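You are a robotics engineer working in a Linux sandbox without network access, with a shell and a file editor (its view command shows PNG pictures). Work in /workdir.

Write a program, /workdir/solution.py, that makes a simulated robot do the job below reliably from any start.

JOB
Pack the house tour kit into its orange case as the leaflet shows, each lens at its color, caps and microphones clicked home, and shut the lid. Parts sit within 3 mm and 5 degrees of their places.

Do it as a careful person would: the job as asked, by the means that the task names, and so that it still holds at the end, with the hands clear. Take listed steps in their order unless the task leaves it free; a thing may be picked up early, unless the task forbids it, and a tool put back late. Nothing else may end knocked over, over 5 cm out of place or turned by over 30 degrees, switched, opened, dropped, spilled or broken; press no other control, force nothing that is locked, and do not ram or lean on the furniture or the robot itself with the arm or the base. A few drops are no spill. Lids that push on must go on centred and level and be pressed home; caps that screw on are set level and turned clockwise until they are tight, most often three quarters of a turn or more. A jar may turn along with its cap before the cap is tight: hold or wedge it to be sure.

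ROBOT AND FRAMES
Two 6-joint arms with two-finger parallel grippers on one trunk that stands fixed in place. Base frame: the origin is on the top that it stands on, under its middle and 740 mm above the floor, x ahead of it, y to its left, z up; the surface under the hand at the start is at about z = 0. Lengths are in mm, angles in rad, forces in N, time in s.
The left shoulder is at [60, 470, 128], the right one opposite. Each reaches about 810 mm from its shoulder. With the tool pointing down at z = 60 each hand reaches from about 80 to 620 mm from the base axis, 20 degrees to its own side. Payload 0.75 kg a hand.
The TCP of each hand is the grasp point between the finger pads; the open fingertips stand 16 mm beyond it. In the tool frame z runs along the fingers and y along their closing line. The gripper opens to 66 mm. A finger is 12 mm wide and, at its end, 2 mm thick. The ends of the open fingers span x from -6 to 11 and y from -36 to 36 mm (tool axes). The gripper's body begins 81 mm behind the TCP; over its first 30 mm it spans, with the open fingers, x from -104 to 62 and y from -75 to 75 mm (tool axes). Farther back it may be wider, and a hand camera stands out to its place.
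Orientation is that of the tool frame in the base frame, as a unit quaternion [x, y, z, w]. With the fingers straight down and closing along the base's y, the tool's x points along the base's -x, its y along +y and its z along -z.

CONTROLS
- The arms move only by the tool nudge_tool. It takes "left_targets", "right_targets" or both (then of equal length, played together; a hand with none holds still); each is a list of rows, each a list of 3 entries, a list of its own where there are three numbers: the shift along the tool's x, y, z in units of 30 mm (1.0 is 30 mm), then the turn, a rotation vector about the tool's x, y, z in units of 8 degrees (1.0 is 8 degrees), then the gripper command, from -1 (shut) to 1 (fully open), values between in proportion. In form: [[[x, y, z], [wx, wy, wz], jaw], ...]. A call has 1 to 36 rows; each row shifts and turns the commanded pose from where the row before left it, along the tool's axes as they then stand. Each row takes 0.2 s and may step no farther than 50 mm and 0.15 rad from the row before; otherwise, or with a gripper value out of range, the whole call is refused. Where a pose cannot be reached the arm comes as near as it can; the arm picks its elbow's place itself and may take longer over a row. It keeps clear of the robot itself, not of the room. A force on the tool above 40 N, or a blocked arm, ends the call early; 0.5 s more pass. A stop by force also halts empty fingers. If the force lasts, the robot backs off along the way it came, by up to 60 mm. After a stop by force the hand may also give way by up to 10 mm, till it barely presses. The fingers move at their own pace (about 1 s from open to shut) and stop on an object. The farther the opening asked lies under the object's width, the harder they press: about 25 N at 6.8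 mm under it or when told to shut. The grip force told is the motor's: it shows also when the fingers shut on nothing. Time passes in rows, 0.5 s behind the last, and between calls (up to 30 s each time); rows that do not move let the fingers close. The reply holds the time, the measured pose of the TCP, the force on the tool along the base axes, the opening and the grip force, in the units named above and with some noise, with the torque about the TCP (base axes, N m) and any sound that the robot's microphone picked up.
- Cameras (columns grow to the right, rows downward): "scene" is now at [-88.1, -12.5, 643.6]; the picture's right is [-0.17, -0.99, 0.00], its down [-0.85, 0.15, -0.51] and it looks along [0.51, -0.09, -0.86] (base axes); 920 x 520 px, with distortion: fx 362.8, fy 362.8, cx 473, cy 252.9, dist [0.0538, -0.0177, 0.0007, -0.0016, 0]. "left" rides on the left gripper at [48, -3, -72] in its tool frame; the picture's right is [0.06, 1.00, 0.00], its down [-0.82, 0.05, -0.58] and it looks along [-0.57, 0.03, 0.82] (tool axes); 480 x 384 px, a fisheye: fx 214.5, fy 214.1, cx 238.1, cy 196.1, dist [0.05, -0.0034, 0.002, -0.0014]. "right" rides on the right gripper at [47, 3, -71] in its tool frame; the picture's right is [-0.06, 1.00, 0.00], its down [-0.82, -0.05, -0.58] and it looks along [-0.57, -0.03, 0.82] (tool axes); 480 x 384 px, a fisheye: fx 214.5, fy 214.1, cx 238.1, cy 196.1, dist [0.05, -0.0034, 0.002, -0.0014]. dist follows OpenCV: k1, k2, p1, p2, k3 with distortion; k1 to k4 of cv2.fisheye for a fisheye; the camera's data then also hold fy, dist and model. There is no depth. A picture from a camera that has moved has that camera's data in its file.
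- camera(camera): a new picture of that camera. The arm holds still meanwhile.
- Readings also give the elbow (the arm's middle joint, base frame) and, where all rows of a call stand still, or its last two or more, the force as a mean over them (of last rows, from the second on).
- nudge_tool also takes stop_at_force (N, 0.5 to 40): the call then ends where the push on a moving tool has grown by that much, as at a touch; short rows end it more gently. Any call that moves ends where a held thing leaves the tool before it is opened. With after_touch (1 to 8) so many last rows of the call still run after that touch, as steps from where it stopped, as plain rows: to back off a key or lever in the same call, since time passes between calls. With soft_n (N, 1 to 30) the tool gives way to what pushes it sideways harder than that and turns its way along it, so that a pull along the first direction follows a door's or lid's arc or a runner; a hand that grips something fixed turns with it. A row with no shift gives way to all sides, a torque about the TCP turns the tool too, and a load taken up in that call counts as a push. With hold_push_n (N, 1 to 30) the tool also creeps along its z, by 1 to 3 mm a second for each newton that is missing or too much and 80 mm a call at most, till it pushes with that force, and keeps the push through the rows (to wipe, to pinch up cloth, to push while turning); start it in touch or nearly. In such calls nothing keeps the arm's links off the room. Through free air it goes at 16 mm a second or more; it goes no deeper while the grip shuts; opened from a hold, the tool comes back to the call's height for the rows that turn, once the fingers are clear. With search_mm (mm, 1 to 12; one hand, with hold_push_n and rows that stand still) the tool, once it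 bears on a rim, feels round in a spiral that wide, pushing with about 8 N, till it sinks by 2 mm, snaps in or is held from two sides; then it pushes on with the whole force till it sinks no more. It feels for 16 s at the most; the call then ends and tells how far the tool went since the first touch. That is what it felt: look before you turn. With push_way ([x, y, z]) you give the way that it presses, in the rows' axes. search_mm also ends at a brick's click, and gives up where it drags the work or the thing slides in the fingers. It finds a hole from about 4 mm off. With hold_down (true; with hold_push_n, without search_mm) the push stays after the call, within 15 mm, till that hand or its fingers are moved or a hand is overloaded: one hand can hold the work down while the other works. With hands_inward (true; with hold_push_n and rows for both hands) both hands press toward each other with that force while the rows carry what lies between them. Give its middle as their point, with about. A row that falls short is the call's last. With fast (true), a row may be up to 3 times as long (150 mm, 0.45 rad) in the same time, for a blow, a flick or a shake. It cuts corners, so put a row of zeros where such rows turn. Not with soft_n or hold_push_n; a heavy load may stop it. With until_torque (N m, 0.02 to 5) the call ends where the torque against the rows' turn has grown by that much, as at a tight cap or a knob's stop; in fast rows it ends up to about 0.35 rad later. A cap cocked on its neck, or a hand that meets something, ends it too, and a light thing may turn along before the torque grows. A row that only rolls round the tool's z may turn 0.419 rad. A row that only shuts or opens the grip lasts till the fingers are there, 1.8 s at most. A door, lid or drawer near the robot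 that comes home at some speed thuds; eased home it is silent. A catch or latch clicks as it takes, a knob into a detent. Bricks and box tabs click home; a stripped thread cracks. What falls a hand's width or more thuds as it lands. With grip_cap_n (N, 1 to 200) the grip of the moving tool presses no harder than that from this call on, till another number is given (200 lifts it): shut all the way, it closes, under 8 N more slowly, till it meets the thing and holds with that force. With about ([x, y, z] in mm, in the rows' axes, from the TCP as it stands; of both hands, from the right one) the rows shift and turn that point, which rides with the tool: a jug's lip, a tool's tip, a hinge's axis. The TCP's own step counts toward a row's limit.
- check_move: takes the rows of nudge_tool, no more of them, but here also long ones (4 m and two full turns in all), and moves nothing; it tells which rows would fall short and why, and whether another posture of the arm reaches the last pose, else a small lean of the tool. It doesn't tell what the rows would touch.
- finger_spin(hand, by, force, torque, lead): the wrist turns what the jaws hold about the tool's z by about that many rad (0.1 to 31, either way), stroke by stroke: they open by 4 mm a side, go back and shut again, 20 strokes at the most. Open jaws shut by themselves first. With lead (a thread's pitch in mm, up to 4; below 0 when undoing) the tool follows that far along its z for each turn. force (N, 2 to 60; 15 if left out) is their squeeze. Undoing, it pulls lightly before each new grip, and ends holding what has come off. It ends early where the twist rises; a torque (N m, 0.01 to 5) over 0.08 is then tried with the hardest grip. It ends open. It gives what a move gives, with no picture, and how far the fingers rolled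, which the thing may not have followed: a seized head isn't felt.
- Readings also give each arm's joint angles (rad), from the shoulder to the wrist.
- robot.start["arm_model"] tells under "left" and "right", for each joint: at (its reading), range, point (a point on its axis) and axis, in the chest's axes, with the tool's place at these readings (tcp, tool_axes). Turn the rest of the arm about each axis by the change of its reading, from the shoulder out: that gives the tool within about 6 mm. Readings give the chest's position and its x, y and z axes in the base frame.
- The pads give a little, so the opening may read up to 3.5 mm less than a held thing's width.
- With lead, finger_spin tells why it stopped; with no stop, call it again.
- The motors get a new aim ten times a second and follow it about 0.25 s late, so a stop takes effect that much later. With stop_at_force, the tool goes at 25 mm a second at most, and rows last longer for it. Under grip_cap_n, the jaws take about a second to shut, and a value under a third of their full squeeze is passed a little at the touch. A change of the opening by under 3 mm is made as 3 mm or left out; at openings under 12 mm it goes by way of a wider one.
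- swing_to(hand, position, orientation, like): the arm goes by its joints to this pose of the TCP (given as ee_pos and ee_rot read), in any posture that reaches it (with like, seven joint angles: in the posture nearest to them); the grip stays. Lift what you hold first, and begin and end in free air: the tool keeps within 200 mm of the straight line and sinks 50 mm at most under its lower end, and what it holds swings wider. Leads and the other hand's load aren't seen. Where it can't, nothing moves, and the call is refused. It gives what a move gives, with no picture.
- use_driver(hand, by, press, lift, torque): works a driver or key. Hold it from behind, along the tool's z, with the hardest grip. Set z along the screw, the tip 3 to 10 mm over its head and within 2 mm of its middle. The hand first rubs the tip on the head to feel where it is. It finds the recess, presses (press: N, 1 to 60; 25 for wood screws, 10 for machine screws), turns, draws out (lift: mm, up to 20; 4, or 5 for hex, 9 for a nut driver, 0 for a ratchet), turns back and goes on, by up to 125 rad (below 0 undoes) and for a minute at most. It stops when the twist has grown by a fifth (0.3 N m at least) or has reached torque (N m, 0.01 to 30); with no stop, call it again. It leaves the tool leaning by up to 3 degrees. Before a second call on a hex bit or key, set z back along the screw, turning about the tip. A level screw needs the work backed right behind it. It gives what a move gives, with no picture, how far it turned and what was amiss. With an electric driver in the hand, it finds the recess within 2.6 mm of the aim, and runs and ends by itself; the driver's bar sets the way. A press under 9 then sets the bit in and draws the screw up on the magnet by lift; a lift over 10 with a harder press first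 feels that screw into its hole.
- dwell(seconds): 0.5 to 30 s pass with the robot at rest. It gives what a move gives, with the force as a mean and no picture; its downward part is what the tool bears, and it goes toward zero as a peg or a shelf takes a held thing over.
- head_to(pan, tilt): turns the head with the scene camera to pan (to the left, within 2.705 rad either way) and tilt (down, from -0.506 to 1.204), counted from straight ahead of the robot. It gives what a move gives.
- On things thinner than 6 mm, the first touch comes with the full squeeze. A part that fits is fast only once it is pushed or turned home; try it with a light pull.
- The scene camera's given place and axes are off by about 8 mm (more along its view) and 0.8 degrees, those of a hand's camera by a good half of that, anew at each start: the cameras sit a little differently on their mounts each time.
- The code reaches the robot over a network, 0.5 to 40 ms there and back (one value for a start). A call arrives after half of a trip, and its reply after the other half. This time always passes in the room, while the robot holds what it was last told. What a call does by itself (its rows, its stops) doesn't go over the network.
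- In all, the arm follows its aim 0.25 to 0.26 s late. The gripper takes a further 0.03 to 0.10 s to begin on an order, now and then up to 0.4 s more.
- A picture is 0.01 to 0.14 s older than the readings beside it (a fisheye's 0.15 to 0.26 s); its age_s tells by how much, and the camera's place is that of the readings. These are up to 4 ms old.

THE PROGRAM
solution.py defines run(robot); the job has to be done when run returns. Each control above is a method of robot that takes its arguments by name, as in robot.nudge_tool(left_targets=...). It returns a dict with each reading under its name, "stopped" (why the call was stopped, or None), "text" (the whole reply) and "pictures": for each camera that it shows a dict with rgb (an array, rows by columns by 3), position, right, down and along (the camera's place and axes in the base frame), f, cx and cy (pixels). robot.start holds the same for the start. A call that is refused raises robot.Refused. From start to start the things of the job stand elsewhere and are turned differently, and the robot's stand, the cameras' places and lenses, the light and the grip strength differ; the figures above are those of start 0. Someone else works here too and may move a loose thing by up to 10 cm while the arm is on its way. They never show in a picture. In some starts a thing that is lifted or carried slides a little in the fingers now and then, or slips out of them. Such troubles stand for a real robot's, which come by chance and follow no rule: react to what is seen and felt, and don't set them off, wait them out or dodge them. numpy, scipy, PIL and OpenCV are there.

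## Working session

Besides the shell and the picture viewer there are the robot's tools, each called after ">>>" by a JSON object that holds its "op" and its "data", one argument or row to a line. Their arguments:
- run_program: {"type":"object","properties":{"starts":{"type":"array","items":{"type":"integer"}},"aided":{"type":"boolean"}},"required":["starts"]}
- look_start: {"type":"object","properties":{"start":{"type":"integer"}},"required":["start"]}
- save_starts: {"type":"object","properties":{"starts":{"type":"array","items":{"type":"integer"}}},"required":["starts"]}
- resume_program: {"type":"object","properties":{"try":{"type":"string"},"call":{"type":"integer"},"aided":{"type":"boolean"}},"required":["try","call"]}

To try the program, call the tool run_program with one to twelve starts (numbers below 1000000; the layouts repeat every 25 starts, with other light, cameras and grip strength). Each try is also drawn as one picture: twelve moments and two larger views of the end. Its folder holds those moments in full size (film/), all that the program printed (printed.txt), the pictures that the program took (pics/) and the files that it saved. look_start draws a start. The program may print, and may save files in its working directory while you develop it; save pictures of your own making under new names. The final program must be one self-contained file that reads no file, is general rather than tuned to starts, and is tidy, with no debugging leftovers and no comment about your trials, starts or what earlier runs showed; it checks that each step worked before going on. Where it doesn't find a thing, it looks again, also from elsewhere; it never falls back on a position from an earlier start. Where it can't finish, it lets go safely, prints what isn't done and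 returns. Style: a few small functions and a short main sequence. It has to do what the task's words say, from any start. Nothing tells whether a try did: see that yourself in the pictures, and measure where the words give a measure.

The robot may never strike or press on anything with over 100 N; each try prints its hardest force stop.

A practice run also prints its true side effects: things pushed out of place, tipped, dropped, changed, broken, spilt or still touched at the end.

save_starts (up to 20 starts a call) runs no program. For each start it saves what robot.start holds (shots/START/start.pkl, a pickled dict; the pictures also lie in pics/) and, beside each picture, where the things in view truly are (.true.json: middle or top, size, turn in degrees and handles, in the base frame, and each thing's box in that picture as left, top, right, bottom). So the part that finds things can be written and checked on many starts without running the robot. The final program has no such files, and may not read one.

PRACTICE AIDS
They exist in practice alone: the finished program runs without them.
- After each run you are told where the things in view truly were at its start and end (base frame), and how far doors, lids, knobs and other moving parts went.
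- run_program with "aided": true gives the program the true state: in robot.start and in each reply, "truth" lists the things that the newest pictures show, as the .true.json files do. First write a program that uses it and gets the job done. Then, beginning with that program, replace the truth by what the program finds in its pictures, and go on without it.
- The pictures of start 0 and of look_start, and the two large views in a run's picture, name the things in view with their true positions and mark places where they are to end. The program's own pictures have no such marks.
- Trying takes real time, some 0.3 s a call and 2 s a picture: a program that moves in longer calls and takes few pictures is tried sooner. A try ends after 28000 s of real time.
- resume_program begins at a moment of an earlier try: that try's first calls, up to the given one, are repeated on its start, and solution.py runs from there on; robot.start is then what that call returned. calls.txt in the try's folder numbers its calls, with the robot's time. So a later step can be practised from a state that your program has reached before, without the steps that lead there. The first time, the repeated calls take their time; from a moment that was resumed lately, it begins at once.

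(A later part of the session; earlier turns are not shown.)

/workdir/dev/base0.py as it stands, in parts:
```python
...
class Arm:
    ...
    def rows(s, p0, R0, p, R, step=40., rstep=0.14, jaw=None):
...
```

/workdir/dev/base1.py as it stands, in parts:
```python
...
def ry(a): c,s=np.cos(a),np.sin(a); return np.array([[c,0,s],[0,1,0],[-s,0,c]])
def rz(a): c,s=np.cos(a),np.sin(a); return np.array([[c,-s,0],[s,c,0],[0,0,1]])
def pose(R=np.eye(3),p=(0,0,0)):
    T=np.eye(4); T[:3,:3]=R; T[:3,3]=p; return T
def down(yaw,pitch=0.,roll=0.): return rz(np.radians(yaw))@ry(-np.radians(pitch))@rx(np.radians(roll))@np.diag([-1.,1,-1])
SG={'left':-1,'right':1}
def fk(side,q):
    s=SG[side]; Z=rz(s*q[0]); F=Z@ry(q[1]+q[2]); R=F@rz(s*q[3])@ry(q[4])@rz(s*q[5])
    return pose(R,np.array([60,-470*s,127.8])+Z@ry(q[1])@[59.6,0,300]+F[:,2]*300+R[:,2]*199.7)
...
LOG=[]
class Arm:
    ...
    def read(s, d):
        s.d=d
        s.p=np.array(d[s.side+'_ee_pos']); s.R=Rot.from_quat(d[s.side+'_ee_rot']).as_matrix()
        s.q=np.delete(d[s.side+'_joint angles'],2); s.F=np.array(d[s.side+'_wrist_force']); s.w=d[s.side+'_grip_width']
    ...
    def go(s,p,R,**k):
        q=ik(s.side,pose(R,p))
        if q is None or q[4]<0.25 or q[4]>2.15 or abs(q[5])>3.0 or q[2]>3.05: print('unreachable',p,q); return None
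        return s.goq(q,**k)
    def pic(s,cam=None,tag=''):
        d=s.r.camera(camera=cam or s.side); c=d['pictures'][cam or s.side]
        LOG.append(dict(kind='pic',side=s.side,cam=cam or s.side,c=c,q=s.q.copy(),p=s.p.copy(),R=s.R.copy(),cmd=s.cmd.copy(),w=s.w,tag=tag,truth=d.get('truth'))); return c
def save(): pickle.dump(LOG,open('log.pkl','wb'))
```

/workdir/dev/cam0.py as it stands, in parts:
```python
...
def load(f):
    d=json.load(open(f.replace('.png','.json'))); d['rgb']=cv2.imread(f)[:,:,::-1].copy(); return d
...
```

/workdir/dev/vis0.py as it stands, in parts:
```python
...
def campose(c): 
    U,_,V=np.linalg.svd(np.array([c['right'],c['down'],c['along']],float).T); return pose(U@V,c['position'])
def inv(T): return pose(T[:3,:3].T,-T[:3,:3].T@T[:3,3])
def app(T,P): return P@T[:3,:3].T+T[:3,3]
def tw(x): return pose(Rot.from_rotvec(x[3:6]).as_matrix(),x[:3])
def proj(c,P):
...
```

View /workdir/v/a.png

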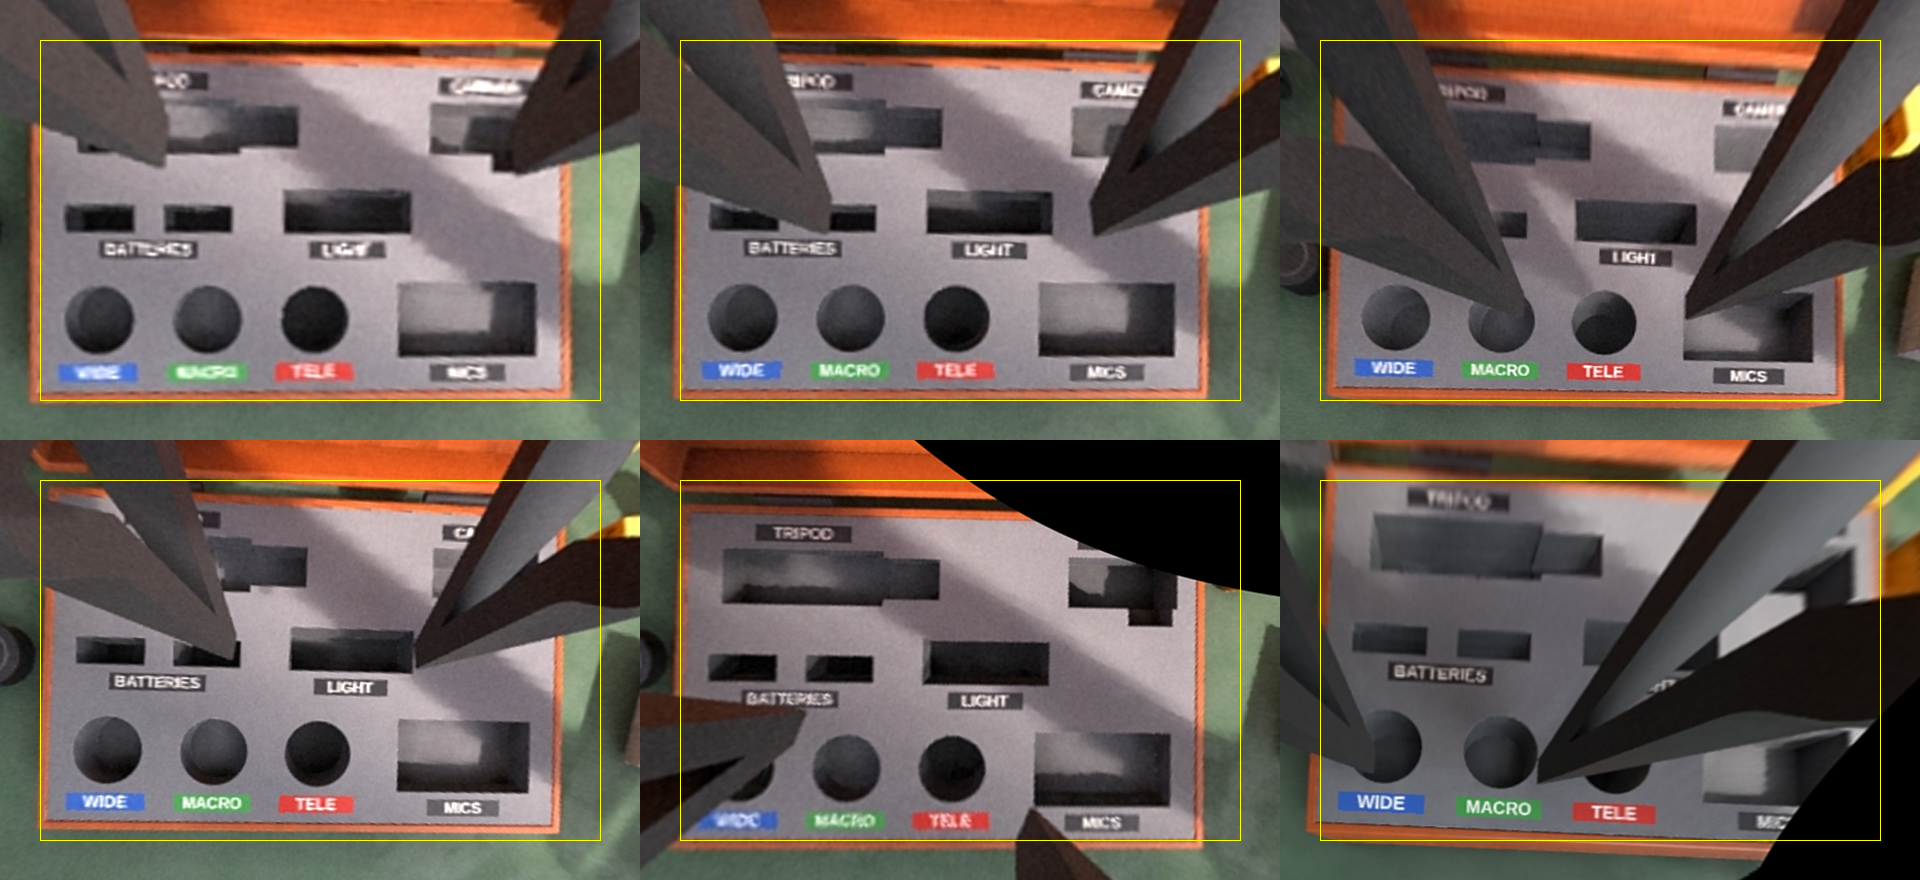

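```bash
cd /workdir; cat >> dev/vis0.py <<'EOF'
def seg(a,b,d=3.,m=1.2):
    a,b=np.array(a,float),np.array(b,float); L=np.linalg.norm(b-a); n=d if isinstance(d,int) else max(2,int(L/d)); t=(b-a)/L
    return np.c_[a+np.outer(np.linspace(m,L-m,n),t),np.tile(t,(n,1))]
def circ(x,y,z,r,n=32):
    a=np.arange(n)*2*np.pi/n; return np.c_[x+r*np.cos(a),y+r*np.sin(a),z+0*a,-np.sin(a),np.cos(a),0*a]
def poly(xy,z,n): return np.vstack([seg([*a,z],[*b,z],k) for a,b,k in zip(xy,xy[1:]+xy[:1],n)])
def rc(x,y,w,h,z,n): return poly([(x-w/2,y-h/2),(x+w/2,y-h/2),(x+w/2,y+h/2),(x-w/2,y+h/2)],z,list(n)*2)
def find(c,T,E,r,mask=None,sig=0.7):
    uv=proj(c,app(T,E[:,:3])); t=proj(c,app(T,E[:,:3]+.2*E[:,3:6]))-uv; t/=np.linalg.norm(t,axis=1,keepdims=True)+1e-9; n=np.c_[t[:,1],-t[:,0]]
    o=np.arange(-r-1,r+1.01,.5); im=cv2.GaussianBlur(c['rgb'].astype(np.float32),(0,0),sig)
    pr=0
    for k in (-1,0,1):
        g=(uv[:,None]+o[None,:,None]*n[:,None]+k*t[:,None]).astype(np.float32); pr=pr+cv2.remap(im,g[...,0],g[...,1],cv2.INTER_CUBIC)/3
    G=np.linalg.norm(pr[:,2:]-pr[:,:-2],axis=2); o=o[1:-1]
    pk=(G[:,1:-1]>=G[:,2:])&(G[:,1:-1]>=G[:,:-2]); S=np.where(pk,np.sqrt(G[:,1:-1])*np.exp(-.5*(o[1:-1]/r)**2),0); i=S.argmax(1)+1; a=np.arange(len(G))
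    l,m,h=G[a,i-1],G[a,i],G[a,i+1]; off=o[i]+.25*(l-h)/np.minimum(l-2*m+h,-1e-6)
    H,W=im.shape[:2]; ok=(S.max(1)>0)&(m>4)&(uv[:,0]>4)&(uv[:,0]<W-5)&(uv[:,1]>4)&(uv[:,1]<H-5)
    if mask is not None: ok&=~mask[np.clip(uv[:,1].astype(int),0,H-1),np.clip(uv[:,0].astype(int),0,W-1)]
    return uv+off[:,None]*n,n,ok,m
def draw(c,T,E,s=2,col=(0,255,255),im=None,ok=None):
    if im is None: im=cv2.resize(c['rgb'],None,fx=s,fy=s,interpolation=cv2.INTER_CUBIC)
    for i,p in enumerate((proj(c,app(T,E[:,:3]))+.5)*s-.5):
        if ok is None or ok[i]: cv2.circle(im,(int(p[0]*16),int(p[1]*16)),10,col,-1,cv2.LINE_AA,4)
    return im
EOF
cat > dev/foam_ba.py <<'EOF'
import sys; sys.path.insert(0,'/workdir/dev')
from vis0 import *
P0=dict(lx0=-103.4,lx1=-47.7,lx2=7.5,ly=-46.8,lr=17.6,cx=86.4,cy=-47,cw=72.5,ch=38.5,gx=24.5,gy=9,gw=66.5,gh=22.5,bx0=-103,bx1=-52.3,by=5,bw=35,bh=14,
 t0=-114.7,t1=-30.7,t2=-.8,ty=52.8,th=28.6,tn=21.3,k0=67.3,k1=125.5,ky1=64.5,ky0=39,n0=99,n1=123,ny=29,
 ax0=-103.4,ax1=-47.7,ax2=7.5,ay=-74,aw=40,ah=9,mx=86.4,my=-74.5,mw=39,mh=9,Lx=24.5,Ly=-11,Lw=39,Lh=9,Bx=-77.5,By=-11,Bw=51,Bh=9,Tx=-72,Ty=76,Tw=50,Th=9,Kx=96,Ky=73,Kw=48,Kh=9,iw=274,ih=174,zr=36)
N=list(P0)
def model(v):
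    p=type('o',(),dict(zip(N,v))); z=36
    E=[circ(x,p.ly,z,p.lr) for x in (p.lx0,p.lx1,p.lx2)]+[rc(p.cx,p.cy,p.cw,p.ch,z,(20,10)),rc(p.gx,p.gy,p.gw,p.gh,z,(20,6))]+[rc(x,p.by,p.bw,p.bh,z,(10,4)) for x in (p.bx0,p.bx1)]
    a,b=p.th/2,p.tn/2
    E+=[poly([(p.t0,p.ty-a),(p.t1,p.ty-a),(p.t1,p.ty-b),(p.t2,p.ty-b),(p.t2,p.ty+b),(p.t1,p.ty+b),(p.t1,p.ty+a),(p.t0,p.ty+a)],z,[20,2,8,6,8,2,20,8])]
    E+=[poly([(p.k0,p.ky0),(p.n0,p.ky0),(p.n0,p.ny),(p.n1,p.ny),(p.n1,p.ky0),(p.k1,p.ky0),(p.k1,p.ky1),(p.k0,p.ky1)],z,[8,3,7,3,2,7,16,7])]
    E+=[rc(x,p.ay,p.aw,p.ah,z,(8,3)) for x in (p.ax0,p.ax1,p.ax2)]+[rc(*a,z,(8,3)) for a in ((p.mx,p.my,p.mw,p.mh),(p.Lx,p.Ly,p.Lw,p.Lh),(p.Bx,p.By,p.Bw,p.Bh),(p.Tx,p.Ty,p.Tw,p.Th),(p.Kx,p.Ky,p.Kw,p.Kh))]
    E+=[rc(0,0,p.iw,p.ih,z,(40,30)),rc(0,0,280,180,z,(40,30)),rc(0,0,280,180,0,(40,30))]
    return np.vstack(E)
def vis(E,T):
    ok=np.ones(len(E),bool); c=inv(T)[:3,3]
    for k,top in ((slice(-280,-140),True),(slice(-140,None),False)):
        e=E[k]; n=np.c_[e[:,4],-e[:,3],0*e[:,0]]; f=((c-e[:,:3])*n).sum(1)
        ok[k]=((f<0) if top else (f>25))&(e[:,1]<88)
    return ok
def fitpose(c,T,E,mask,rs):
    for r in rs:
        uv,n,ok,_=find(c,T,E,r,mask); ok&=vis(E,T)
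        f=lambda x:((proj(c,app(T@tw(x),E[ok,:3]))-uv[ok])*n[ok]).sum(1)
        T=T@tw(least_squares(f,np.zeros(6),loss='cauchy',f_scale=r/4,x_scale=[1,1,1,.01,.01,.01]).x)
    return T
def coarse(c,T,E,mask):
    g=cv2.GaussianBlur(np.log(c['rgb'].astype(np.float32)+10),(0,0),1.5); gx=cv2.Sobel(g,-1,1,0); gy=cv2.Sobel(g,-1,0,1); best=(-1,)
    gx[mask]=0; gy[mask]=0
    for dz in (-20,-10,0,10):
      for a in np.radians([-6,-3,0,3,6]):
        for dx in range(-24,25,3):
          for dy in range(-24,25,3):
            U=T@tw(np.array([dx,dy,dz,0,0,a])); e=E[:-280:3]; uv=proj(c,app(U,e[:,:3])); t=proj(c,app(U,e[:,:3]+e[:,3:]))-uv; t/=np.linalg.norm(t,axis=1,keepdims=True)
            i=np.clip(uv[:,1].round().astype(int),0,g.shape[0]-1); j=np.clip(uv[:,0].round().astype(int),0,g.shape[1]-1)
            s=np.minimum(np.linalg.norm(gx[i,j]*t[:,1:]-gy[i,j]*t[:,:1],axis=1),.8).sum()
            if s>best[0]: best=(s,U)
    return best[1]
if __name__=='__main__':
    L=[l for l in pickle.load(open('/workdir/runs/006_start0/log.pkl','rb')) if l['kind']=='pic' and l['tag']=='foam']
    masks={}
    for s in ('left','right'):
        m=np.zeros((384,480),np.uint8)
        for pl in ([(158,138),(140,150),(0,215),(0,384),(135,384),(168,165)],[(305,138),(330,150),(480,215),(480,384),(335,384),(297,165)]): cv2.fillPoly(m,[np.array(pl)],1)
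        m=cv2.dilate(m,np.ones((25,25))); Y,X=np.mgrid[:384,:480]; masks[s]=(m>0)|(np.hypot(X-240,Y-192)>235)
    v=np.array(list(P0.values()),float); E=model(v); Ts=[]
    for l in L:
        t=l['truth'][0]; C=pose(rz(np.radians(t['yaw'])),[*t['centre'][:2],0]); l['C']=C
        T=coarse(l['c'],inv(campose(l['c']))@C,E,masks[l['side']]); Ts.append(fitpose(l['c'],T,E,masks[l['side']],(6,5,4,3,3,2,2)))
    for it in range(4):
        E=model(v); obs=[]
        for l,T in zip(L,Ts):
            uv,n,ok,_=find(l['c'],T,E,2.5 if it<2 else 1.5,masks[l['side']]); obs.append((uv,n,ok&vis(E,T)))
        def f(x):
            E=model(x[:len(v)]); return np.concatenate([((proj(l['c'],app(T@tw(x[len(v)+6*i:len(v)+6*i+6]),E[ok,:3]))-uv[ok])*n[ok]).sum(1) for i,(l,T,(uv,n,ok)) in enumerate(zip(L,Ts,obs))]+[(x[:len(v)]-v)*.01])
        r=least_squares(f,np.r_[v,np.zeros(6*len(L))],loss='cauchy',f_scale=.4,x_scale='jac',max_nfev=8); v=r.x[:len(v)]
        Ts=[T@tw(r.x[len(v)+6*i:len(v)+6*i+6]) for i,T in enumerate(Ts)]; print(np.median(abs(r.fun)))
    print({k:round(float(x),2) for k,x in zip(N,v)}); E=model(v)
    for l,T,(uv,n,ok) in zip(L,Ts,obs):
        e=((proj(l['c'],app(T,E[ok,:3]))-uv[ok])*n[ok]).sum(1); W=l['C']@inv(T); W0=campose(l['c']); l['W']=W
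        print(l['side'][0],ok.sum(),round(np.median(abs(e)),2),'dp',W[:3,3]-W0[:3,3],'dr',np.degrees(Rot.from_matrix(W[:3,:3]@W0[:3,:3].T).as_rotvec()),'q',l['q'])
    pickle.dump((v,L,Ts,masks),open('/workdir/dev/ba0.pkl','wb'))
    cv2.imwrite('/workdir/v/a.png',np.hstack([draw(L[i]['c'],Ts[i],E,ok=obs[i][2]) for i in (8,12)])[::-1,::-1,::-1])
EOF
time python3 dev/foam_ba.py
```

```text
0.17007968570760926
0.15679107234384332
0.1366822325108696
0.12255001323343719
{'lx0': -105.33, 'lx1': -50.11, 'lx2': 5.13, 'ly': -48.12, 'lr': 17.53, 'cx': 85.38, 'cy': -48.16, 'cw': 73.32, 'ch': 39.24, 'gx': 22.28, 'gy': 8.11, 'gw': 67.17, 'gh': 23.15, 'bx0': -105.33, 'bx1': -55.04, 'by': 4.14, 'bw': 35.21, 'bh': 14.11, 't0': -116.96, 't1': -33.21, 't2': -3.27, 'ty': 52.34, 'th': 29.25, 'tn': 21.71, 'k0': 65.88, 'k1': 125.13, 'ky1': 65.78, 'ky0': 38.61, 'n0': 98.63, 'n1': 122.61, 'ny': 29.27, 'ax0': -105.61, 'ax1': -50.24, 'ax2': 5.04, 'ay': -75.14, 'aw': 40.13, 'ah': 9.1, 'mx': 85.41, 'my': -76.06, 'mw': 40.03, 'mh': 9.1, 'Lx': 22.17, 'Ly': -11.78, 'Lw': 39.93, 'Lh': 9.25, 'Bx': -80.36, 'By': -11.92, 'Bw': 50.17, 'Bh': 9.03, 'Tx': -66.07, 'Ty': 75.67, 'Tw': 31.75, 'Th': 9.0, 'Kx': 95.59, 'Ky': 74.74, 'Kw': 49.93, 'Kh': 9.49, 'iw': 279.84, 'ih': 179.99, 'zr': 36.0}
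r 588 0.14 dp [-1.67  1.95 11.18] dr [-1.97 -0.85  0.  ] q [1.02 0.43 0.96 0.23 1.87 1.08]
r 514 0.11 dp [-1.09  1.39 11.13] dr [-2.05 -0.86  0.48] q [1.01 0.43 1.2  0.29 1.68 1.01]
r 528 0.11 dp [-2.4   0.59 11.49] dr [-1.93 -0.69  0.73] q [0.96 0.21 1.66 0.22 1.44 0.91]
r 520 0.1 dp [-1.88  1.52 10.86] dr [-1.89 -1.06  0.31] q [1.12 0.67 0.9  0.23 1.68 1.13]
r 368 0.15 dp [-4.38  0.11  9.37] dr [-1.75 -1.05  0.72] q [ 1.18  0.16  1.89 -0.    1.1   1.18]
r 370 0.15 dp [-4.4   0.63  9.05] dr [-1.77 -1.18  0.59] q [ 1.24  0.31  1.64 -0.01  1.19  1.24]
r 407 0.12 dp [-4.33  1.27  8.98] dr [-1.76 -1.31  0.39] q [ 1.29  0.55  1.26 -0.01  1.33  1.29]
r 518 0.15 dp [-1.08  0.42 11.9 ] dr [-2.   -0.44  0.9 ] q [0.89 0.33 1.61 0.27 1.44 0.79]
r 511 0.13 dp [-0.46  0.24 11.51] dr [-2.   -0.6   1.49] q [0.97 0.51 1.31 0.29 1.53 0.94]
r 515 0.13 dp [-3.13  0.95 10.06] dr [-1.88 -1.37  1.03] q [1.05 0.78 0.83 0.3  1.71 1.08]
r 561 0.09 dp [-1.99 -6.25 11.57] dr [-1.66 -1.32  0.89] q [1.15 0.33 1.4  0.   1.42 0.11]
r 528 0.11 dp [ 2.69 -7.61 12.81] dr [-1.57 -1.22  0.94] q [ 1.15  0.33  1.41 -0.    1.42 -0.59]
r 527 0.12 dp [ 8.71 -4.35 12.4 ] dr [-1.3  -0.92  0.88] q [ 1.15  0.32  1.42 -0.    1.41 -1.63]
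r 579 0.1 dp [-0.66  5.37  8.69] dr [-1.86 -0.91  0.95] q [ 1.17  0.31  1.43 -0.    1.41  2.22]
r 364 0.1 dp [4.55 5.59 9.74] dr [-1.65 -0.58  1.  ] q [ 1.09  0.12  1.69 -0.    1.33  2.74]
r 506 0.11 dp [-6.09 -3.52  7.93] dr [-1.73 -1.18  1.04] q [ 1.22  0.12  1.79 -0.09  0.94  1.25]
r 515 0.13 dp [-5.74  2.35  8.3 ] dr [-1.72 -1.46  0.69] q [ 1.3   0.42  1.33 -0.23  1.59  1.34]
r 577 0.15 dp [  1.77 -13.2    6.04] dr [-1.4  -0.5   1.69] q [ 0.96 -0.11  2.13  0.44  0.73 -0.89]
l 527 0.12 dp [-4.18 -1.09 -7.67] dr [ 0.08 -1.8   2.72] q [1.1  0.58 1.06 0.22 1.62 1.1 ]
l 345 0.16 dp [-3.75 -1.73 -7.59] dr [-0.82 -1.59  2.52] q [ 1.31  0.78  0.85 -0.    1.51  1.31]
l 249 0.22 dp [-4.12 -1.94 -4.78] dr [-0.87 -1.22  2.27] q [ 1.28  0.51  1.36 -0.    1.28  1.28]
l 517 0.13 dp [-0.78 -6.56 -6.29] dr [-0.95 -1.93  2.55] q [ 1.21  0.53  1.07 -0.01  1.55  0.16]
l 586 0.13 dp [ -1.9  -10.72  -5.56] dr [-1.04 -1.84  2.58] q [ 1.22  0.61  0.92 -0.01  1.61 -0.53]
l 494 0.1 dp [ -6.91 -12.78  -4.3 ] dr [-1.24 -1.55  2.51] q [ 1.22  0.62  0.92 -0.01  1.61 -1.57]
l 418 0.11 dp [-9.56 -2.19 -5.42] dr [-0.78 -1.53  2.52] q [ 1.22  0.55  1.08 -0.    1.55  2.27]
l 446 0.11 dp [-3.65 -1.58 -5.18] dr [-1.13 -2.15  2.07] q [ 1.33  0.7   0.88 -0.23  1.79  1.33]
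l 494 0.15 dp [-3.55 -2.95 -5.74] dr [-1.18 -1.02  2.16] q [ 1.28  0.33  1.51 -0.11  1.02  1.3 ]
l 581 0.16 dp [-0.78 -9.57 -1.83] dr [-0.9  -0.88  2.73] q [ 1.12  0.19  1.77  0.32  0.74 -0.64]
real	0m43.718s
user	0m49.671s
sys	0m0.429s
```

View /workdir/v/a.png

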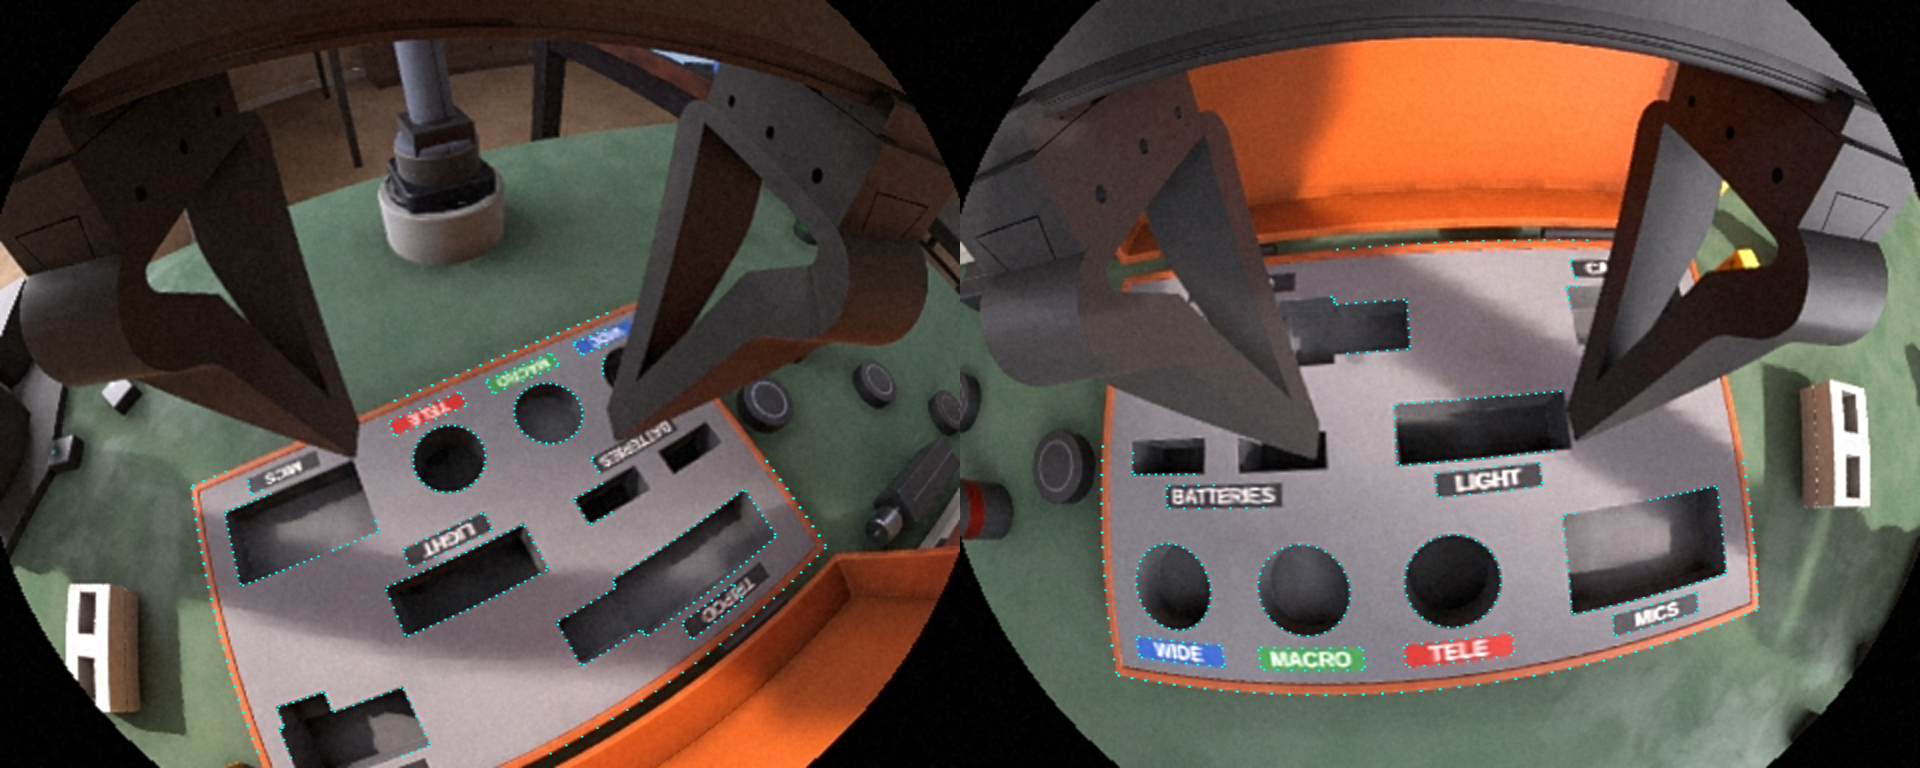

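```bash
cd /workdir
cat > dev/kin_fit.py <<'EOF'
import sys; sys.path.insert(0,'/workdir/dev')
from vis0 import *
v,L,Ts,masks=pickle.load(open('/workdir/dev/ba0.pkl','rb'))
for T in Ts: T[:3,3]=T[:3,3]/1.0035+T[:3,2]*36*(1/1.0035-1)
def lg(T): return np.r_[T[:3,3],Rot.from_matrix(T[:3,:3]).as_rotvec()]
idx=[i for i in range(len(L)) if i not in (7,8,9)]
def grav(side,q):
    def U(q):
        T=fk(side,q); s=SG[side]; e=(rz(s*q[0])@ry(q[1])@[59.6,0,300])[2]; w=T[2,3]-199.7*T[2,2]
        return 9.81e-3*(0.8*e*.65+0.8*(e+w)/2+.85*app(T,np.array([-10,0,-110.]))[2])
    return np.array([(U(q+1e-4*d)-U(q))/1e-4 for d in np.eye(6)])
for mode in ('off','off+flex','off+flex+sign'):
  def f(x,show=False):
    out=[]
    for i in idx:
        l=L[i]; k=int(l['side']=='left'); o=x[12*k:12*k+6]; m=x[12*k+6:12*k+12]; cp=x[24:27] if i<7 else x[27:30]
        X=inv(pose(l['R'],l['p']))@campose(l['c']); X=XS[k]
        q=l['q']+o; g=G[i]
        if 'flex' in mode: q=q-x[30:36]*g
        if 'sign' in mode: q=q+x[36:42]*np.tanh((l['cmd']-l['q'])/.002)
        Tt=fk(l['side'],q); Tt[:3,3]+=l['p']-fk(l['side'],l['q'])[:3,3]
        e=lg(inv(pose(rz(cp[2]),[cp[0],cp[1],0])@inv(Ts[i]))@Tt@X@tw(m)); out.append(e*[1,1,1,200,200,200])
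    if show: print(mode,'rms',np.sqrt((np.array(out)**2).mean(0))/[1,1,1,3.49,3.49,3.49]); print(' R',np.degrees(x[:6]),x[6:9],np.degrees(x[9:12]),'\n L',np.degrees(x[12:18]),x[18:21],np.degrees(x[21:24]),'\n case',x[24:30],'flex',x[30:36]*1000,'sign',x[36:]*1000)
    return np.r_[np.concatenate(out),(x[24:27]-x0[24:27])*[1,1,60],(x[27:30]-x0[27:30])*[1,1,60],x[:6]*10,x[12:18]*10,x[6:9]*.1,x[18:21]*.1,x[9:12]*50,x[21:24]*50,x[30:]*10]
  XS=[]
  for s in ('right','left'):
    XS.append(tw(np.mean([lg(inv(pose(l['R'],l['p']))@campose(l['c'])) for l in L if l['side']==s],0)))
  G=[grav(l['side'],l['q']) for l in L]
  x0=np.zeros(42); x0[24:30]=[257,-64,np.radians(-89),260,-66,np.radians(-87)]
  r=least_squares(f,x0); f(r.x,True)
M=[l for l in pickle.load(open('/workdir/runs/006_start0/log.pkl','rb')) if l['kind']=='move' and l['side']=='right'][10:82]
tau=[];e=[]
for m in M:
    T=fk('right',m['q']); J=np.array([np.r_[(fk('right',m['q']+1e-5*d)[:3,3]-T[:3,3])/1e-2,Rot.from_matrix(fk('right',m['q']+1e-5*d)[:3,:3]@T[:3,:3].T).as_rotvec()/1e-5] for d in np.eye(6)])
    tau.append(J@np.r_[m['F'],m['M']]); e.append(m['cmd']-m['q'])
tau=np.array(tau); e=np.array(e)
for j in range(6):
    p=np.polyfit(e[:,j],tau[:,j],1); print(j,p,np.std(tau[:,j]),np.std(tau[:,j]-np.polyval(p,e[:,j])))
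print(np.array(G).mean(0))
EOF
python3 dev/kin_fit.py
```

```text
off rms [0.29 0.37 0.47 0.1  0.11 0.07]
 R [ 0.01  0.45 -0.46 -1.6   1.09  0.31] [  1.18   0.69 -13.11] [-0.14 -0.19 -0.13] 
 L [ 1.11  0.34  0.02 -1.17 -1.84  2.64] [6.29 1.37 4.19] [-0.15  0.36  0.04] 
 case [257.13 -65.15  -1.56 260.2  -66.87  -1.53] flex [0. 0. 0. 0. 0. 0.] sign [0. 0. 0. 0. 0. 0.]
off+flex rms [0.29 0.37 0.44 0.1  0.11 0.07]
 R [ 0.01  0.54 -0.29 -1.63  1.04  0.31] [  1.16   0.82 -13.41] [-0.1  -0.18 -0.13] 
 L [ 1.09  0.44  0.23 -1.18 -1.9   2.63] [6.29 1.52 3.82] [-0.1   0.35  0.03] 
 case [257.17 -65.1   -1.56 260.31 -66.82  -1.53] flex [-0.   -0.17 -0.8  -8.58 -5.79 18.58] sign [0. 0. 0. 0. 0. 0.]
off+flex+sign rms [0.28 0.36 0.44 0.1  0.1  0.07]
 R [ 0.01  0.52 -0.23 -1.63  1.04  0.32] [  1.16   0.83 -13.47] [-0.08 -0.21 -0.15] 
 L [ 1.1   0.41  0.29 -1.16 -1.9   2.6 ] [6.41 1.6  3.81] [-0.12  0.38  0.05] 
 case [257.12 -64.99  -1.56 260.29 -66.84  -1.54] flex [-0.   -0.11 -1.04 -9.37 -3.43 15.9 ] sign [-0.29 -0.18 -0.15 -0.14  1.03 -0.4 ]
0 [13.35  0.05] 0.2210556624831699 0.22030074926946194
1 [-10.74  -0.14] 0.3333355462607692 0.3287569833685854
2 [-65.59   0.04] 0.5817252009448264 0.5368564306158344
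3 [-14.     0.04] 0.10882659274426472 0.10404824374108812
4 [-51.52  -0.04] 0.3322542119120716 0.29181244158998093
5 [-0.87 -0.  ] 0.022153191396370765 0.021978176121396256
[ 0.   -7.25 -3.59  0.01 -0.01  0.  ]
```

```bash
cd /workdir
cat dev/base1.py > solution.py; cat >> solution.py <<'EOF'
def run(robot):
    L=Arm(robot,'left'); R=Arm(robot,'right')
    def step(d,n=1,z=0,**k):
        r=[[list(map(float,D.T@np.array(d)/30/n)),[0,0,0],R.jaw]]*n+[[[0,0,0],[0,0,0],R.jaw]]*z
        o=robot.nudge_tool(right_targets=r,**k); R.read(o); return o
    D=down(0); P=np.array([130.,-150,100])
    R.go([150,-150,250],D); R.go(P,D); R.go(P-[0,0,30],D); P=P-[0,0,30]
    for w in (1,.5,0,-.5,-1):
        R.jaw=w; step([0,0,0],1,5); R.pic(tag='finger'); LOG[-1]['w']=R.w
    for ax in range(3):
        out=[]; c=0
        for s in [1]*12+[-1]*24+[1]*12:
            d=np.zeros(3); d[ax]=s; c+=s; step(d); out.append(R.p-P)
        print('axis',ax); print(np.round(np.array(out).T,1))
    out=[]
    for i in range(8): step([0,0,0]); out.append(R.p-P)
    print('still',np.array(out).T)
    print('press')
    step([0,0,-35],2)
    for i in range(22):
        o=step([0,0,-2],1,2); print(-35-2*(i+1)+70,R.p,R.F,o['stopped'])
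        if R.F[2]>22: break
    for i in range(8):
        o=step([0,0,3],1,2); print(R.p,R.F,o['stopped'])
    step([0,0,20]); print(R.p)
    o=step([0,0,-50],10,stop_at_force=4); print(o['text'][:700]); 
    for i in range(2): o=step([0,0,0]); print(R.p,R.F)
    o=step([0,0,0],5,hold_push_n=5); print(R.p,R.F,o['stopped'])
    o=step([0,0,0],5); print(R.p,R.F,o['stopped'])
    o=step([0,0,20]); print(R.p,R.F)
    save()
EOF
```

```text
(no output)
```

>>> {"op": "run_program", "data": {
  "starts": [0]
}}

```text
start 0: the program ran to its end; ended at 163 s after 203 calls; force stops 0; side effects: none; picture: runs/007_start0/film.png
truly, at the start (base frame, mm): orange kit case middle [257.0, -64.0, 18.0], turned -89.0 degrees; blue lens middle [77.0, 221.0, 17.0], turned -167.0 degrees; green lens middle [131.0, 344.0, 15.0], turned 86.0 degrees; red lens middle [224.0, 192.0, 21.0], turned -6.0 degrees; microphone charger middle [244.0, -308.0, 13.0], turned 169.0 degrees; camera battery middle [337.0, -239.0, 20.0], turned -170.0 degrees; camera battery middle [414.0, -237.0, 20.0], turned -173.0 degrees; video light middle [351.0, -333.0, 21.0], turned -143.0 degrees; tour camera middle [255.0, -518.0, 21.0], turned -170.0 degrees; folded tripod middle [366.0, 188.0, 14.0], turned -90.0 degrees; lens cap middle [254.0, 128.0, 6.0], turned -163.0 degrees; lens cap middle [289.0, 243.0, 6.0], turned -128.0 degrees; lens cap middle [351.0, 307.0, 6.0], turned -1.0 degrees; clip microphone middle [58.0, -293.0, 7.0], turned -52.0 degrees; clip microphone middle [93.0, -351.0, 7.0], turned -8.0 degrees; kit case lid middle [395.0, -61.0, 122.0], turned to 105.0 degrees (shut 0.0, open 105.0)
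truly, at the end (base frame, mm): orange kit case middle [257.0, -64.0, 18.0], turned -89.0 degrees; blue lens middle [77.0, 221.0, 17.0], turned -167.0 degrees; green lens middle [131.0, 344.0, 15.0], turned 86.0 degrees; red lens middle [224.0, 192.0, 21.0], turned -6.0 degrees; microphone charger middle [244.0, -308.0, 13.0], turned 169.0 degrees; camera battery middle [337.0, -239.0, 20.0], turned -170.0 degrees; camera battery middle [414.0, -237.0, 20.0], turned -173.0 degrees; video light middle [351.0, -333.0, 21.0], turned -143.0 degrees; tour camera middle [255.0, -518.0, 21.0], turned -170.0 degrees; folded tripod middle [366.0, 188.0, 14.0], turned -90.0 degrees; lens cap middle [254.0, 128.0, 6.0], turned -163.0 degrees; lens cap middle [289.0, 243.0, 6.0], turned -128.0 degrees; lens cap middle [351.0, 307.0, 6.0], turned -1.0 degrees; clip microphone middle [58.0, -293.0, 7.0], turned -52.0 degrees; clip microphone middle [93.0, -351.0, 7.0], turned -8.0 degrees; kit case lid middle [395.0, -61.0, 122.0], turned to 105.0 degrees (shut 0.0, open 105.0)
truly, parts that move: kit case lid turns from 0 (shut) to 105 (open) degrees: 105 at the start, 105 to 105 on the way, 105 at the end
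63.  62.9 62.9
  62.8 62.7 62.6 63.  63.2 63.3 63.5 64.9 65.1]]
still [[19.6 19.9 19.9 19.9 19.9 19.9 19.9 19.9]
 [ 5.7  6.   6.1  6.2  6.3  6.2  6.3  6.4]
 [65.3 65.5 65.7 65.9 66.  66.3 66.4 66.6]]
press
33 [ 150.4 -140.8  108. ] [0.  0.2 2.3] None
31 [ 150.6 -140.4  105.4] [0.3 0.3 1. ] None
29 [ 150.7 -140.3  103.5] [0.4 1.4 2.2] None
27 [ 150.3 -140.8  101.4] [0.8 1.1 2.1] None
25 [ 150.7 -140.5   99.5] [-0.3  1.3  1.6] None
23 [ 150.7 -140.3   97.9] [0.1 0.1 1.6] None
21 [ 150.9 -139.7   95.6] [-0.1  0.2  1.7] None
19 [ 150.7 -140.    93.2] [ 0.3 -0.6  1.9] None
17 [ 150.9 -139.6   91.5] [0.1 1.9 1.5] None
15 [ 150.7 -140.    89.8] [0.6 1.3 2.2] None
13 [ 151.  -139.5   87.9] [-0.2  1.   1.6] None
11 [ 151.  -139.6   85.7] [1.2 1.  2.2] None
9 [ 150.8 -140.3   83.3] [0.9 0.5 1.9] None
7 [ 150.5 -139.9   81.7] [ 0.1 -0.2  1.3] None
5 [ 150.7 -140.5   79. ] [0.2 0.6 0.8] None
3 [ 150.8 -139.7   77.3] [0.4 1.4 1.3] None
1 [ 150.6 -139.9   75.6] [ 0.1 -0.2  0.3] None
-1 [ 150.9 -139.4   73.9] [-0.3  0.2  1.7] None
-3 [ 150.8 -139.9   71.4] [ 0.1 -0.4  1.2] None
-5 [ 151.  -139.5   69.5] [0.4 0.  1.7] None
-7 [ 151.  -138.8   67.5] [0.5 1.4 1.1] None
-9 [ 151.1 -138.9   65.5] [0.5 0.3 2. ] None
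[ 150.9 -139.5   65.5] [0.4 0.3 0.4] None
[ 150.4 -141.6   65.2] [-0.8 -0.8 -0.7] None
[ 149.7 -143.6   65.5] [ 0.6  0.8 -1. ] None
[ 149.8 -143.8   66.8] [-0.1 -0.3 -1.3] None
[ 149.6 -144.8   70. ] [-0.3  0.7 -2.2] None
[ 149.6 -144.4   73.1] [-0.3  0.2 -2.2] None
[ 149.9 -144.9   75.9] [-0.3  0.  -2.4] None
[ 149.6 -145.2   78.7] [ 0.1  0.1 -1.8] None
[ 149.9 -144.    98.4]
t: 157.9
left_ee_pos: [290.7, 201.4, 272.4]
left_ee_rot: [0.002, 1.0, 0.005, -0.001]
left_wrist_force: [-0.1, -0.9, 0.8]
left_moment: [0.0, -0.01, 0.04]
left_grip_width: 65.9
left_grip_force: 0.2
left_joint angles: [0.864, -0.002, 0.0, 1.424, -0.005, 1.728, 0.86]
left_elbow: [97.8, 424.9, 428.0]
right_ee_pos: [151.1, -139.9, 59.9]
right_ee_rot: [0.001, 1.0, 0.008, 0.003]
right_wrist_force: [1.0, 0.6, 1.4]
right_moment: [-0.06, 0.02, 0.0]
right_grip_width: 0.0
right_grip_force: 20.0
right_joint angles: [1.304, 0.091, 0.0, 2.051, -0.002, 0.984, 1.306]
right_elbow: [83.1, -387.0, 421.0]
right joints allow a turn about the tool's z of: [1.745, -4.363]
chest position: [0.0, 0.0, 127.8]
chest axes
[ 151.1 -139.9   59.7] [0.  1.3 2.3]
[ 151.1 -140.1   59.6] [-0.2  0.3  1.8]
[ 151.  -138.9   49.3] [0.5 1.6 2.3] None
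[ 150.9 -139.2   49. ] [-0.1  0.7  1.7] None
[ 149.4 -145.4   58.9] [ 0.6  0.  -2.8]
```

```bash
cd /workdir; head -24 runs/007_start0/printed.txt | cut -c1-400; python3 - <<'EOF'
import pickle, numpy as np
np.set_printoptions(precision=3, suppress=True, linewidth=200)
for l in pickle.load(open('runs/007_start0/log.pkl','rb'))[:9]: print(l['kind'],l['cmd'],l['q'],l['p'],l['w'])
EOF
```

```text
axis 0
[[ 8.7  9.4 10.2 10.9 11.7 12.5 13.5 14.3 15.3 16.2 16.9 18.2 18.5 18.5 17.8 17.8 16.1 16.  15.  14.  12.9 12.  10.7 10.   9.1  9.1  9.1  9.   9.   9.   8.9  8.9  8.9  8.8  8.8  8.8  8.8  8.8  9.6
  10.5 12.1 12.2 13.7 14.2 14.7 16.3 17.1 18.2]
 [ 8.5  8.2  8.1  7.5  7.3  7.   7.   6.7  6.3  6.1  5.9  5.7  5.7  5.8  6.   6.1  6.8  6.8  7.1  7.4  7.6  7.9  7.9  8.4  8.3  8.2  8.1  8.1  8.1  8.   8.   7.9  7.9  7.9  7.8  7.8  7.8  7.8  7.7
   7.6  7.   7.   6.8  6.8  6.8  6.6  6.4  6.3]
 [70.7 70.9 70.7 70.7 70.9 70.8 71.  70.8 70.4 70.8 70.7 71.  71.1 71.1 71.1 71.1 71.1 71.1 71.1 71.  70.6 70.9 71.  70.7 70.9 70.9 70.8 70.8 70.8 70.7 70.7 70.7 70.7 70.6 70.6 70.6 70.6 70.6 70.4
  70.5 70.6 70.6 70.6 70.7 70.7 70.6 70.6 70.5]]
axis 1
[[18.9 19.1 19.3 19.4 19.8 20.  20.  20.1 20.4 20.9 21.2 21.2 21.2 21.2 21.1 21.1 21.1 21.  20.6 20.5 20.3 19.8 19.8 19.4 19.3 19.  18.7 18.5 19.3 19.3 19.1 18.7 18.6 19.3 19.1 18.8 18.8 18.8 18.8
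  18.9 18.9 19.  19.  19.6 19.9 19.9 20.1 20.2]
 [ 7.   7.9  8.6  9.  10.8 11.3 11.9 12.3 13.9 15.2 15.9 16.7 16.5 16.6 16.6 16.6 16.5 15.4 14.6 14.4 13.2 11.8 11.5 10.2  9.3  8.4  7.1  6.   4.8  4.7  3.1  2.1  1.1 -0.2 -1.1 -2.1 -2.1 -2.2 -2.2
  -2.1 -1.9 -0.7 -0.6  0.4  2.   2.2  4.   4.5]
 [70.3 70.8 70.4 69.9 69.6 69.8 69.5 69.6 70.1 69.3 69.3 69.7 69.8 69.9 69.9 69.9 69.9 68.6 67.8 67.8 67.5 67.7 66.8 66.9 68.1 67.2 67.7 68.3 67.7 67.7 67.3 67.8 68.3 67.9 68.7 68.3 68.3 68.3 68.4
  68.4 68.6 69.9 70.  69.6 69.9 69.4 69.8 70.2]]
axis 2
[[20.3 20.3 20.  20.  20.  20.  19.9 19.9 20.1 19.7 19.7 20.1 20.1 20.2 20.2 20.5 20.6 20.8 20.9 20.9 20.8 20.8 20.8 20.7 20.9 20.5 20.8 20.9 20.8 20.7 21.  20.8 20.8 20.8 20.9 20.8 20.8 20.7 20.6
  20.3 20.4 20.  19.9 19.9 19.7 19.6 19.6 19.6]
 [ 5.6  5.6  5.4  4.7  5.5  5.2  5.1  4.9  4.8  4.6  4.6  5.4  5.6  5.8  6.4  7.2  7.7  8.3  8.6  8.6  8.8  8.4  8.7  8.4  8.9  8.6  8.9  9.3  8.7  9.1  9.6  8.8  9.2  9.   9.3  9.4  9.3  9.1  8.7
   8.   7.4  6.8  6.3  6.3  5.8  4.9  5.6  5.6]
 [71.1 71.3 71.5 72.3 73.6 74.1 74.2 74.7 75.1 75.8 76.2 78.1 78.2 78.3 78.5 78.5 78.5 78.5 78.2 78.  77.3 76.1 75.8 74.2 73.4 72.8 71.9 71.1 69.6 68.7 68.  66.8 65.8 65.  64.1 63.2 63.  62.9 62.9
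  62.8 62.7 62.6 63.  63.2 63.3 63.5 64.9 65.1]]
still [[19.6 19.9 19.9 19.9 19.9 19.9 19.9 19.9]
 [ 5.7  6.   6.1  6.2  6.3  6.2  6.3  6.4]
 [65.3 65.5 65.7 65.9 66.  66.3 66.4 66.6]]
move [ 1.297 -0.088  1.6    0.     1.63   1.297] [ 1.3   -0.08   1.6   -0.002  1.625  1.299] [ 149.9 -148.1  247.8] 65.9
move [ 1.355 -0.01   2.024  0.     1.127  1.355] [ 1.337 -0.04   1.895 -0.003  1.269  1.339] [ 139.4 -140.9  146. ] 65.9
move [1.355 0.038 2.078 0.    1.026 1.355] [ 1.337 -0.035  1.902 -0.003  1.258  1.34 ] [ 139.2 -140.3  142.6] 65.9
pic [1.355 0.038 2.078 0.    1.026 1.355] [ 1.337 -0.035  1.904 -0.003  1.258  1.34 ] [ 139.1 -140.6  142.2] 65.9
pic [1.355 0.038 2.078 0.    1.026 1.355] [ 1.337 -0.035  1.906 -0.003  1.257  1.34 ] [ 139.1 -141.   141.8] 50.0
pic [1.355 0.038 2.078 0.    1.026 1.355] [ 1.337 -0.035  1.906 -0.003  1.257  1.34 ] [ 139.  -141.2  141.5] 33.1
pic [1.355 0.038 2.078 0.    1.026 1.355] [ 1.337 -0.035  1.908 -0.003  1.257  1.34 ] [ 138.8 -141.3  141. ] 16.9
pic [1.355 0.038 2.078 0.    1.026 1.355] [ 1.339 -0.035  1.908 -0.003  1.257  1.34 ] [ 138.8 -141.5  140.8] 0.0
```

```bash
cd /workdir; cat dev/base1.py > solution.py; cat >> solution.py <<'EOF'
def run(robot):
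    R=Arm(robot,'right'); R.go([200,-250,250],down(0))
    def chk(p,Rm,show=False):
        A=pose(R.R,R.p); rows=[]
        for B in (pose(Rm,[200,-250,250]),pose(Rm,p)):
            d=np.linalg.inv(A)@B; rows.append([list(map(float,d[:3,3]/30)),list(map(float,np.degrees(Rot.from_matrix(d[:3,:3]).as_rotvec())/8)),1.]); A=B
        o=robot.check_move(right_targets=rows)
        if show: print({k:v for k,v in o.items() if k not in('pictures','truth')})
        return o['text']
    chk([130,-150,100],down(0),True); chk([200,-150,100],down(0),True)
    for p in ([130,-150,30],[35,-102,30],[-15,-219,30],[90,-90,30],[100,-300,30],[135,-49,30]):
        for yaw in (0,45,90,135,180):
            print(p,yaw,chk(p,down(yaw))[:330].replace('\n',' '))
EOF
```

```text
(no output)
```

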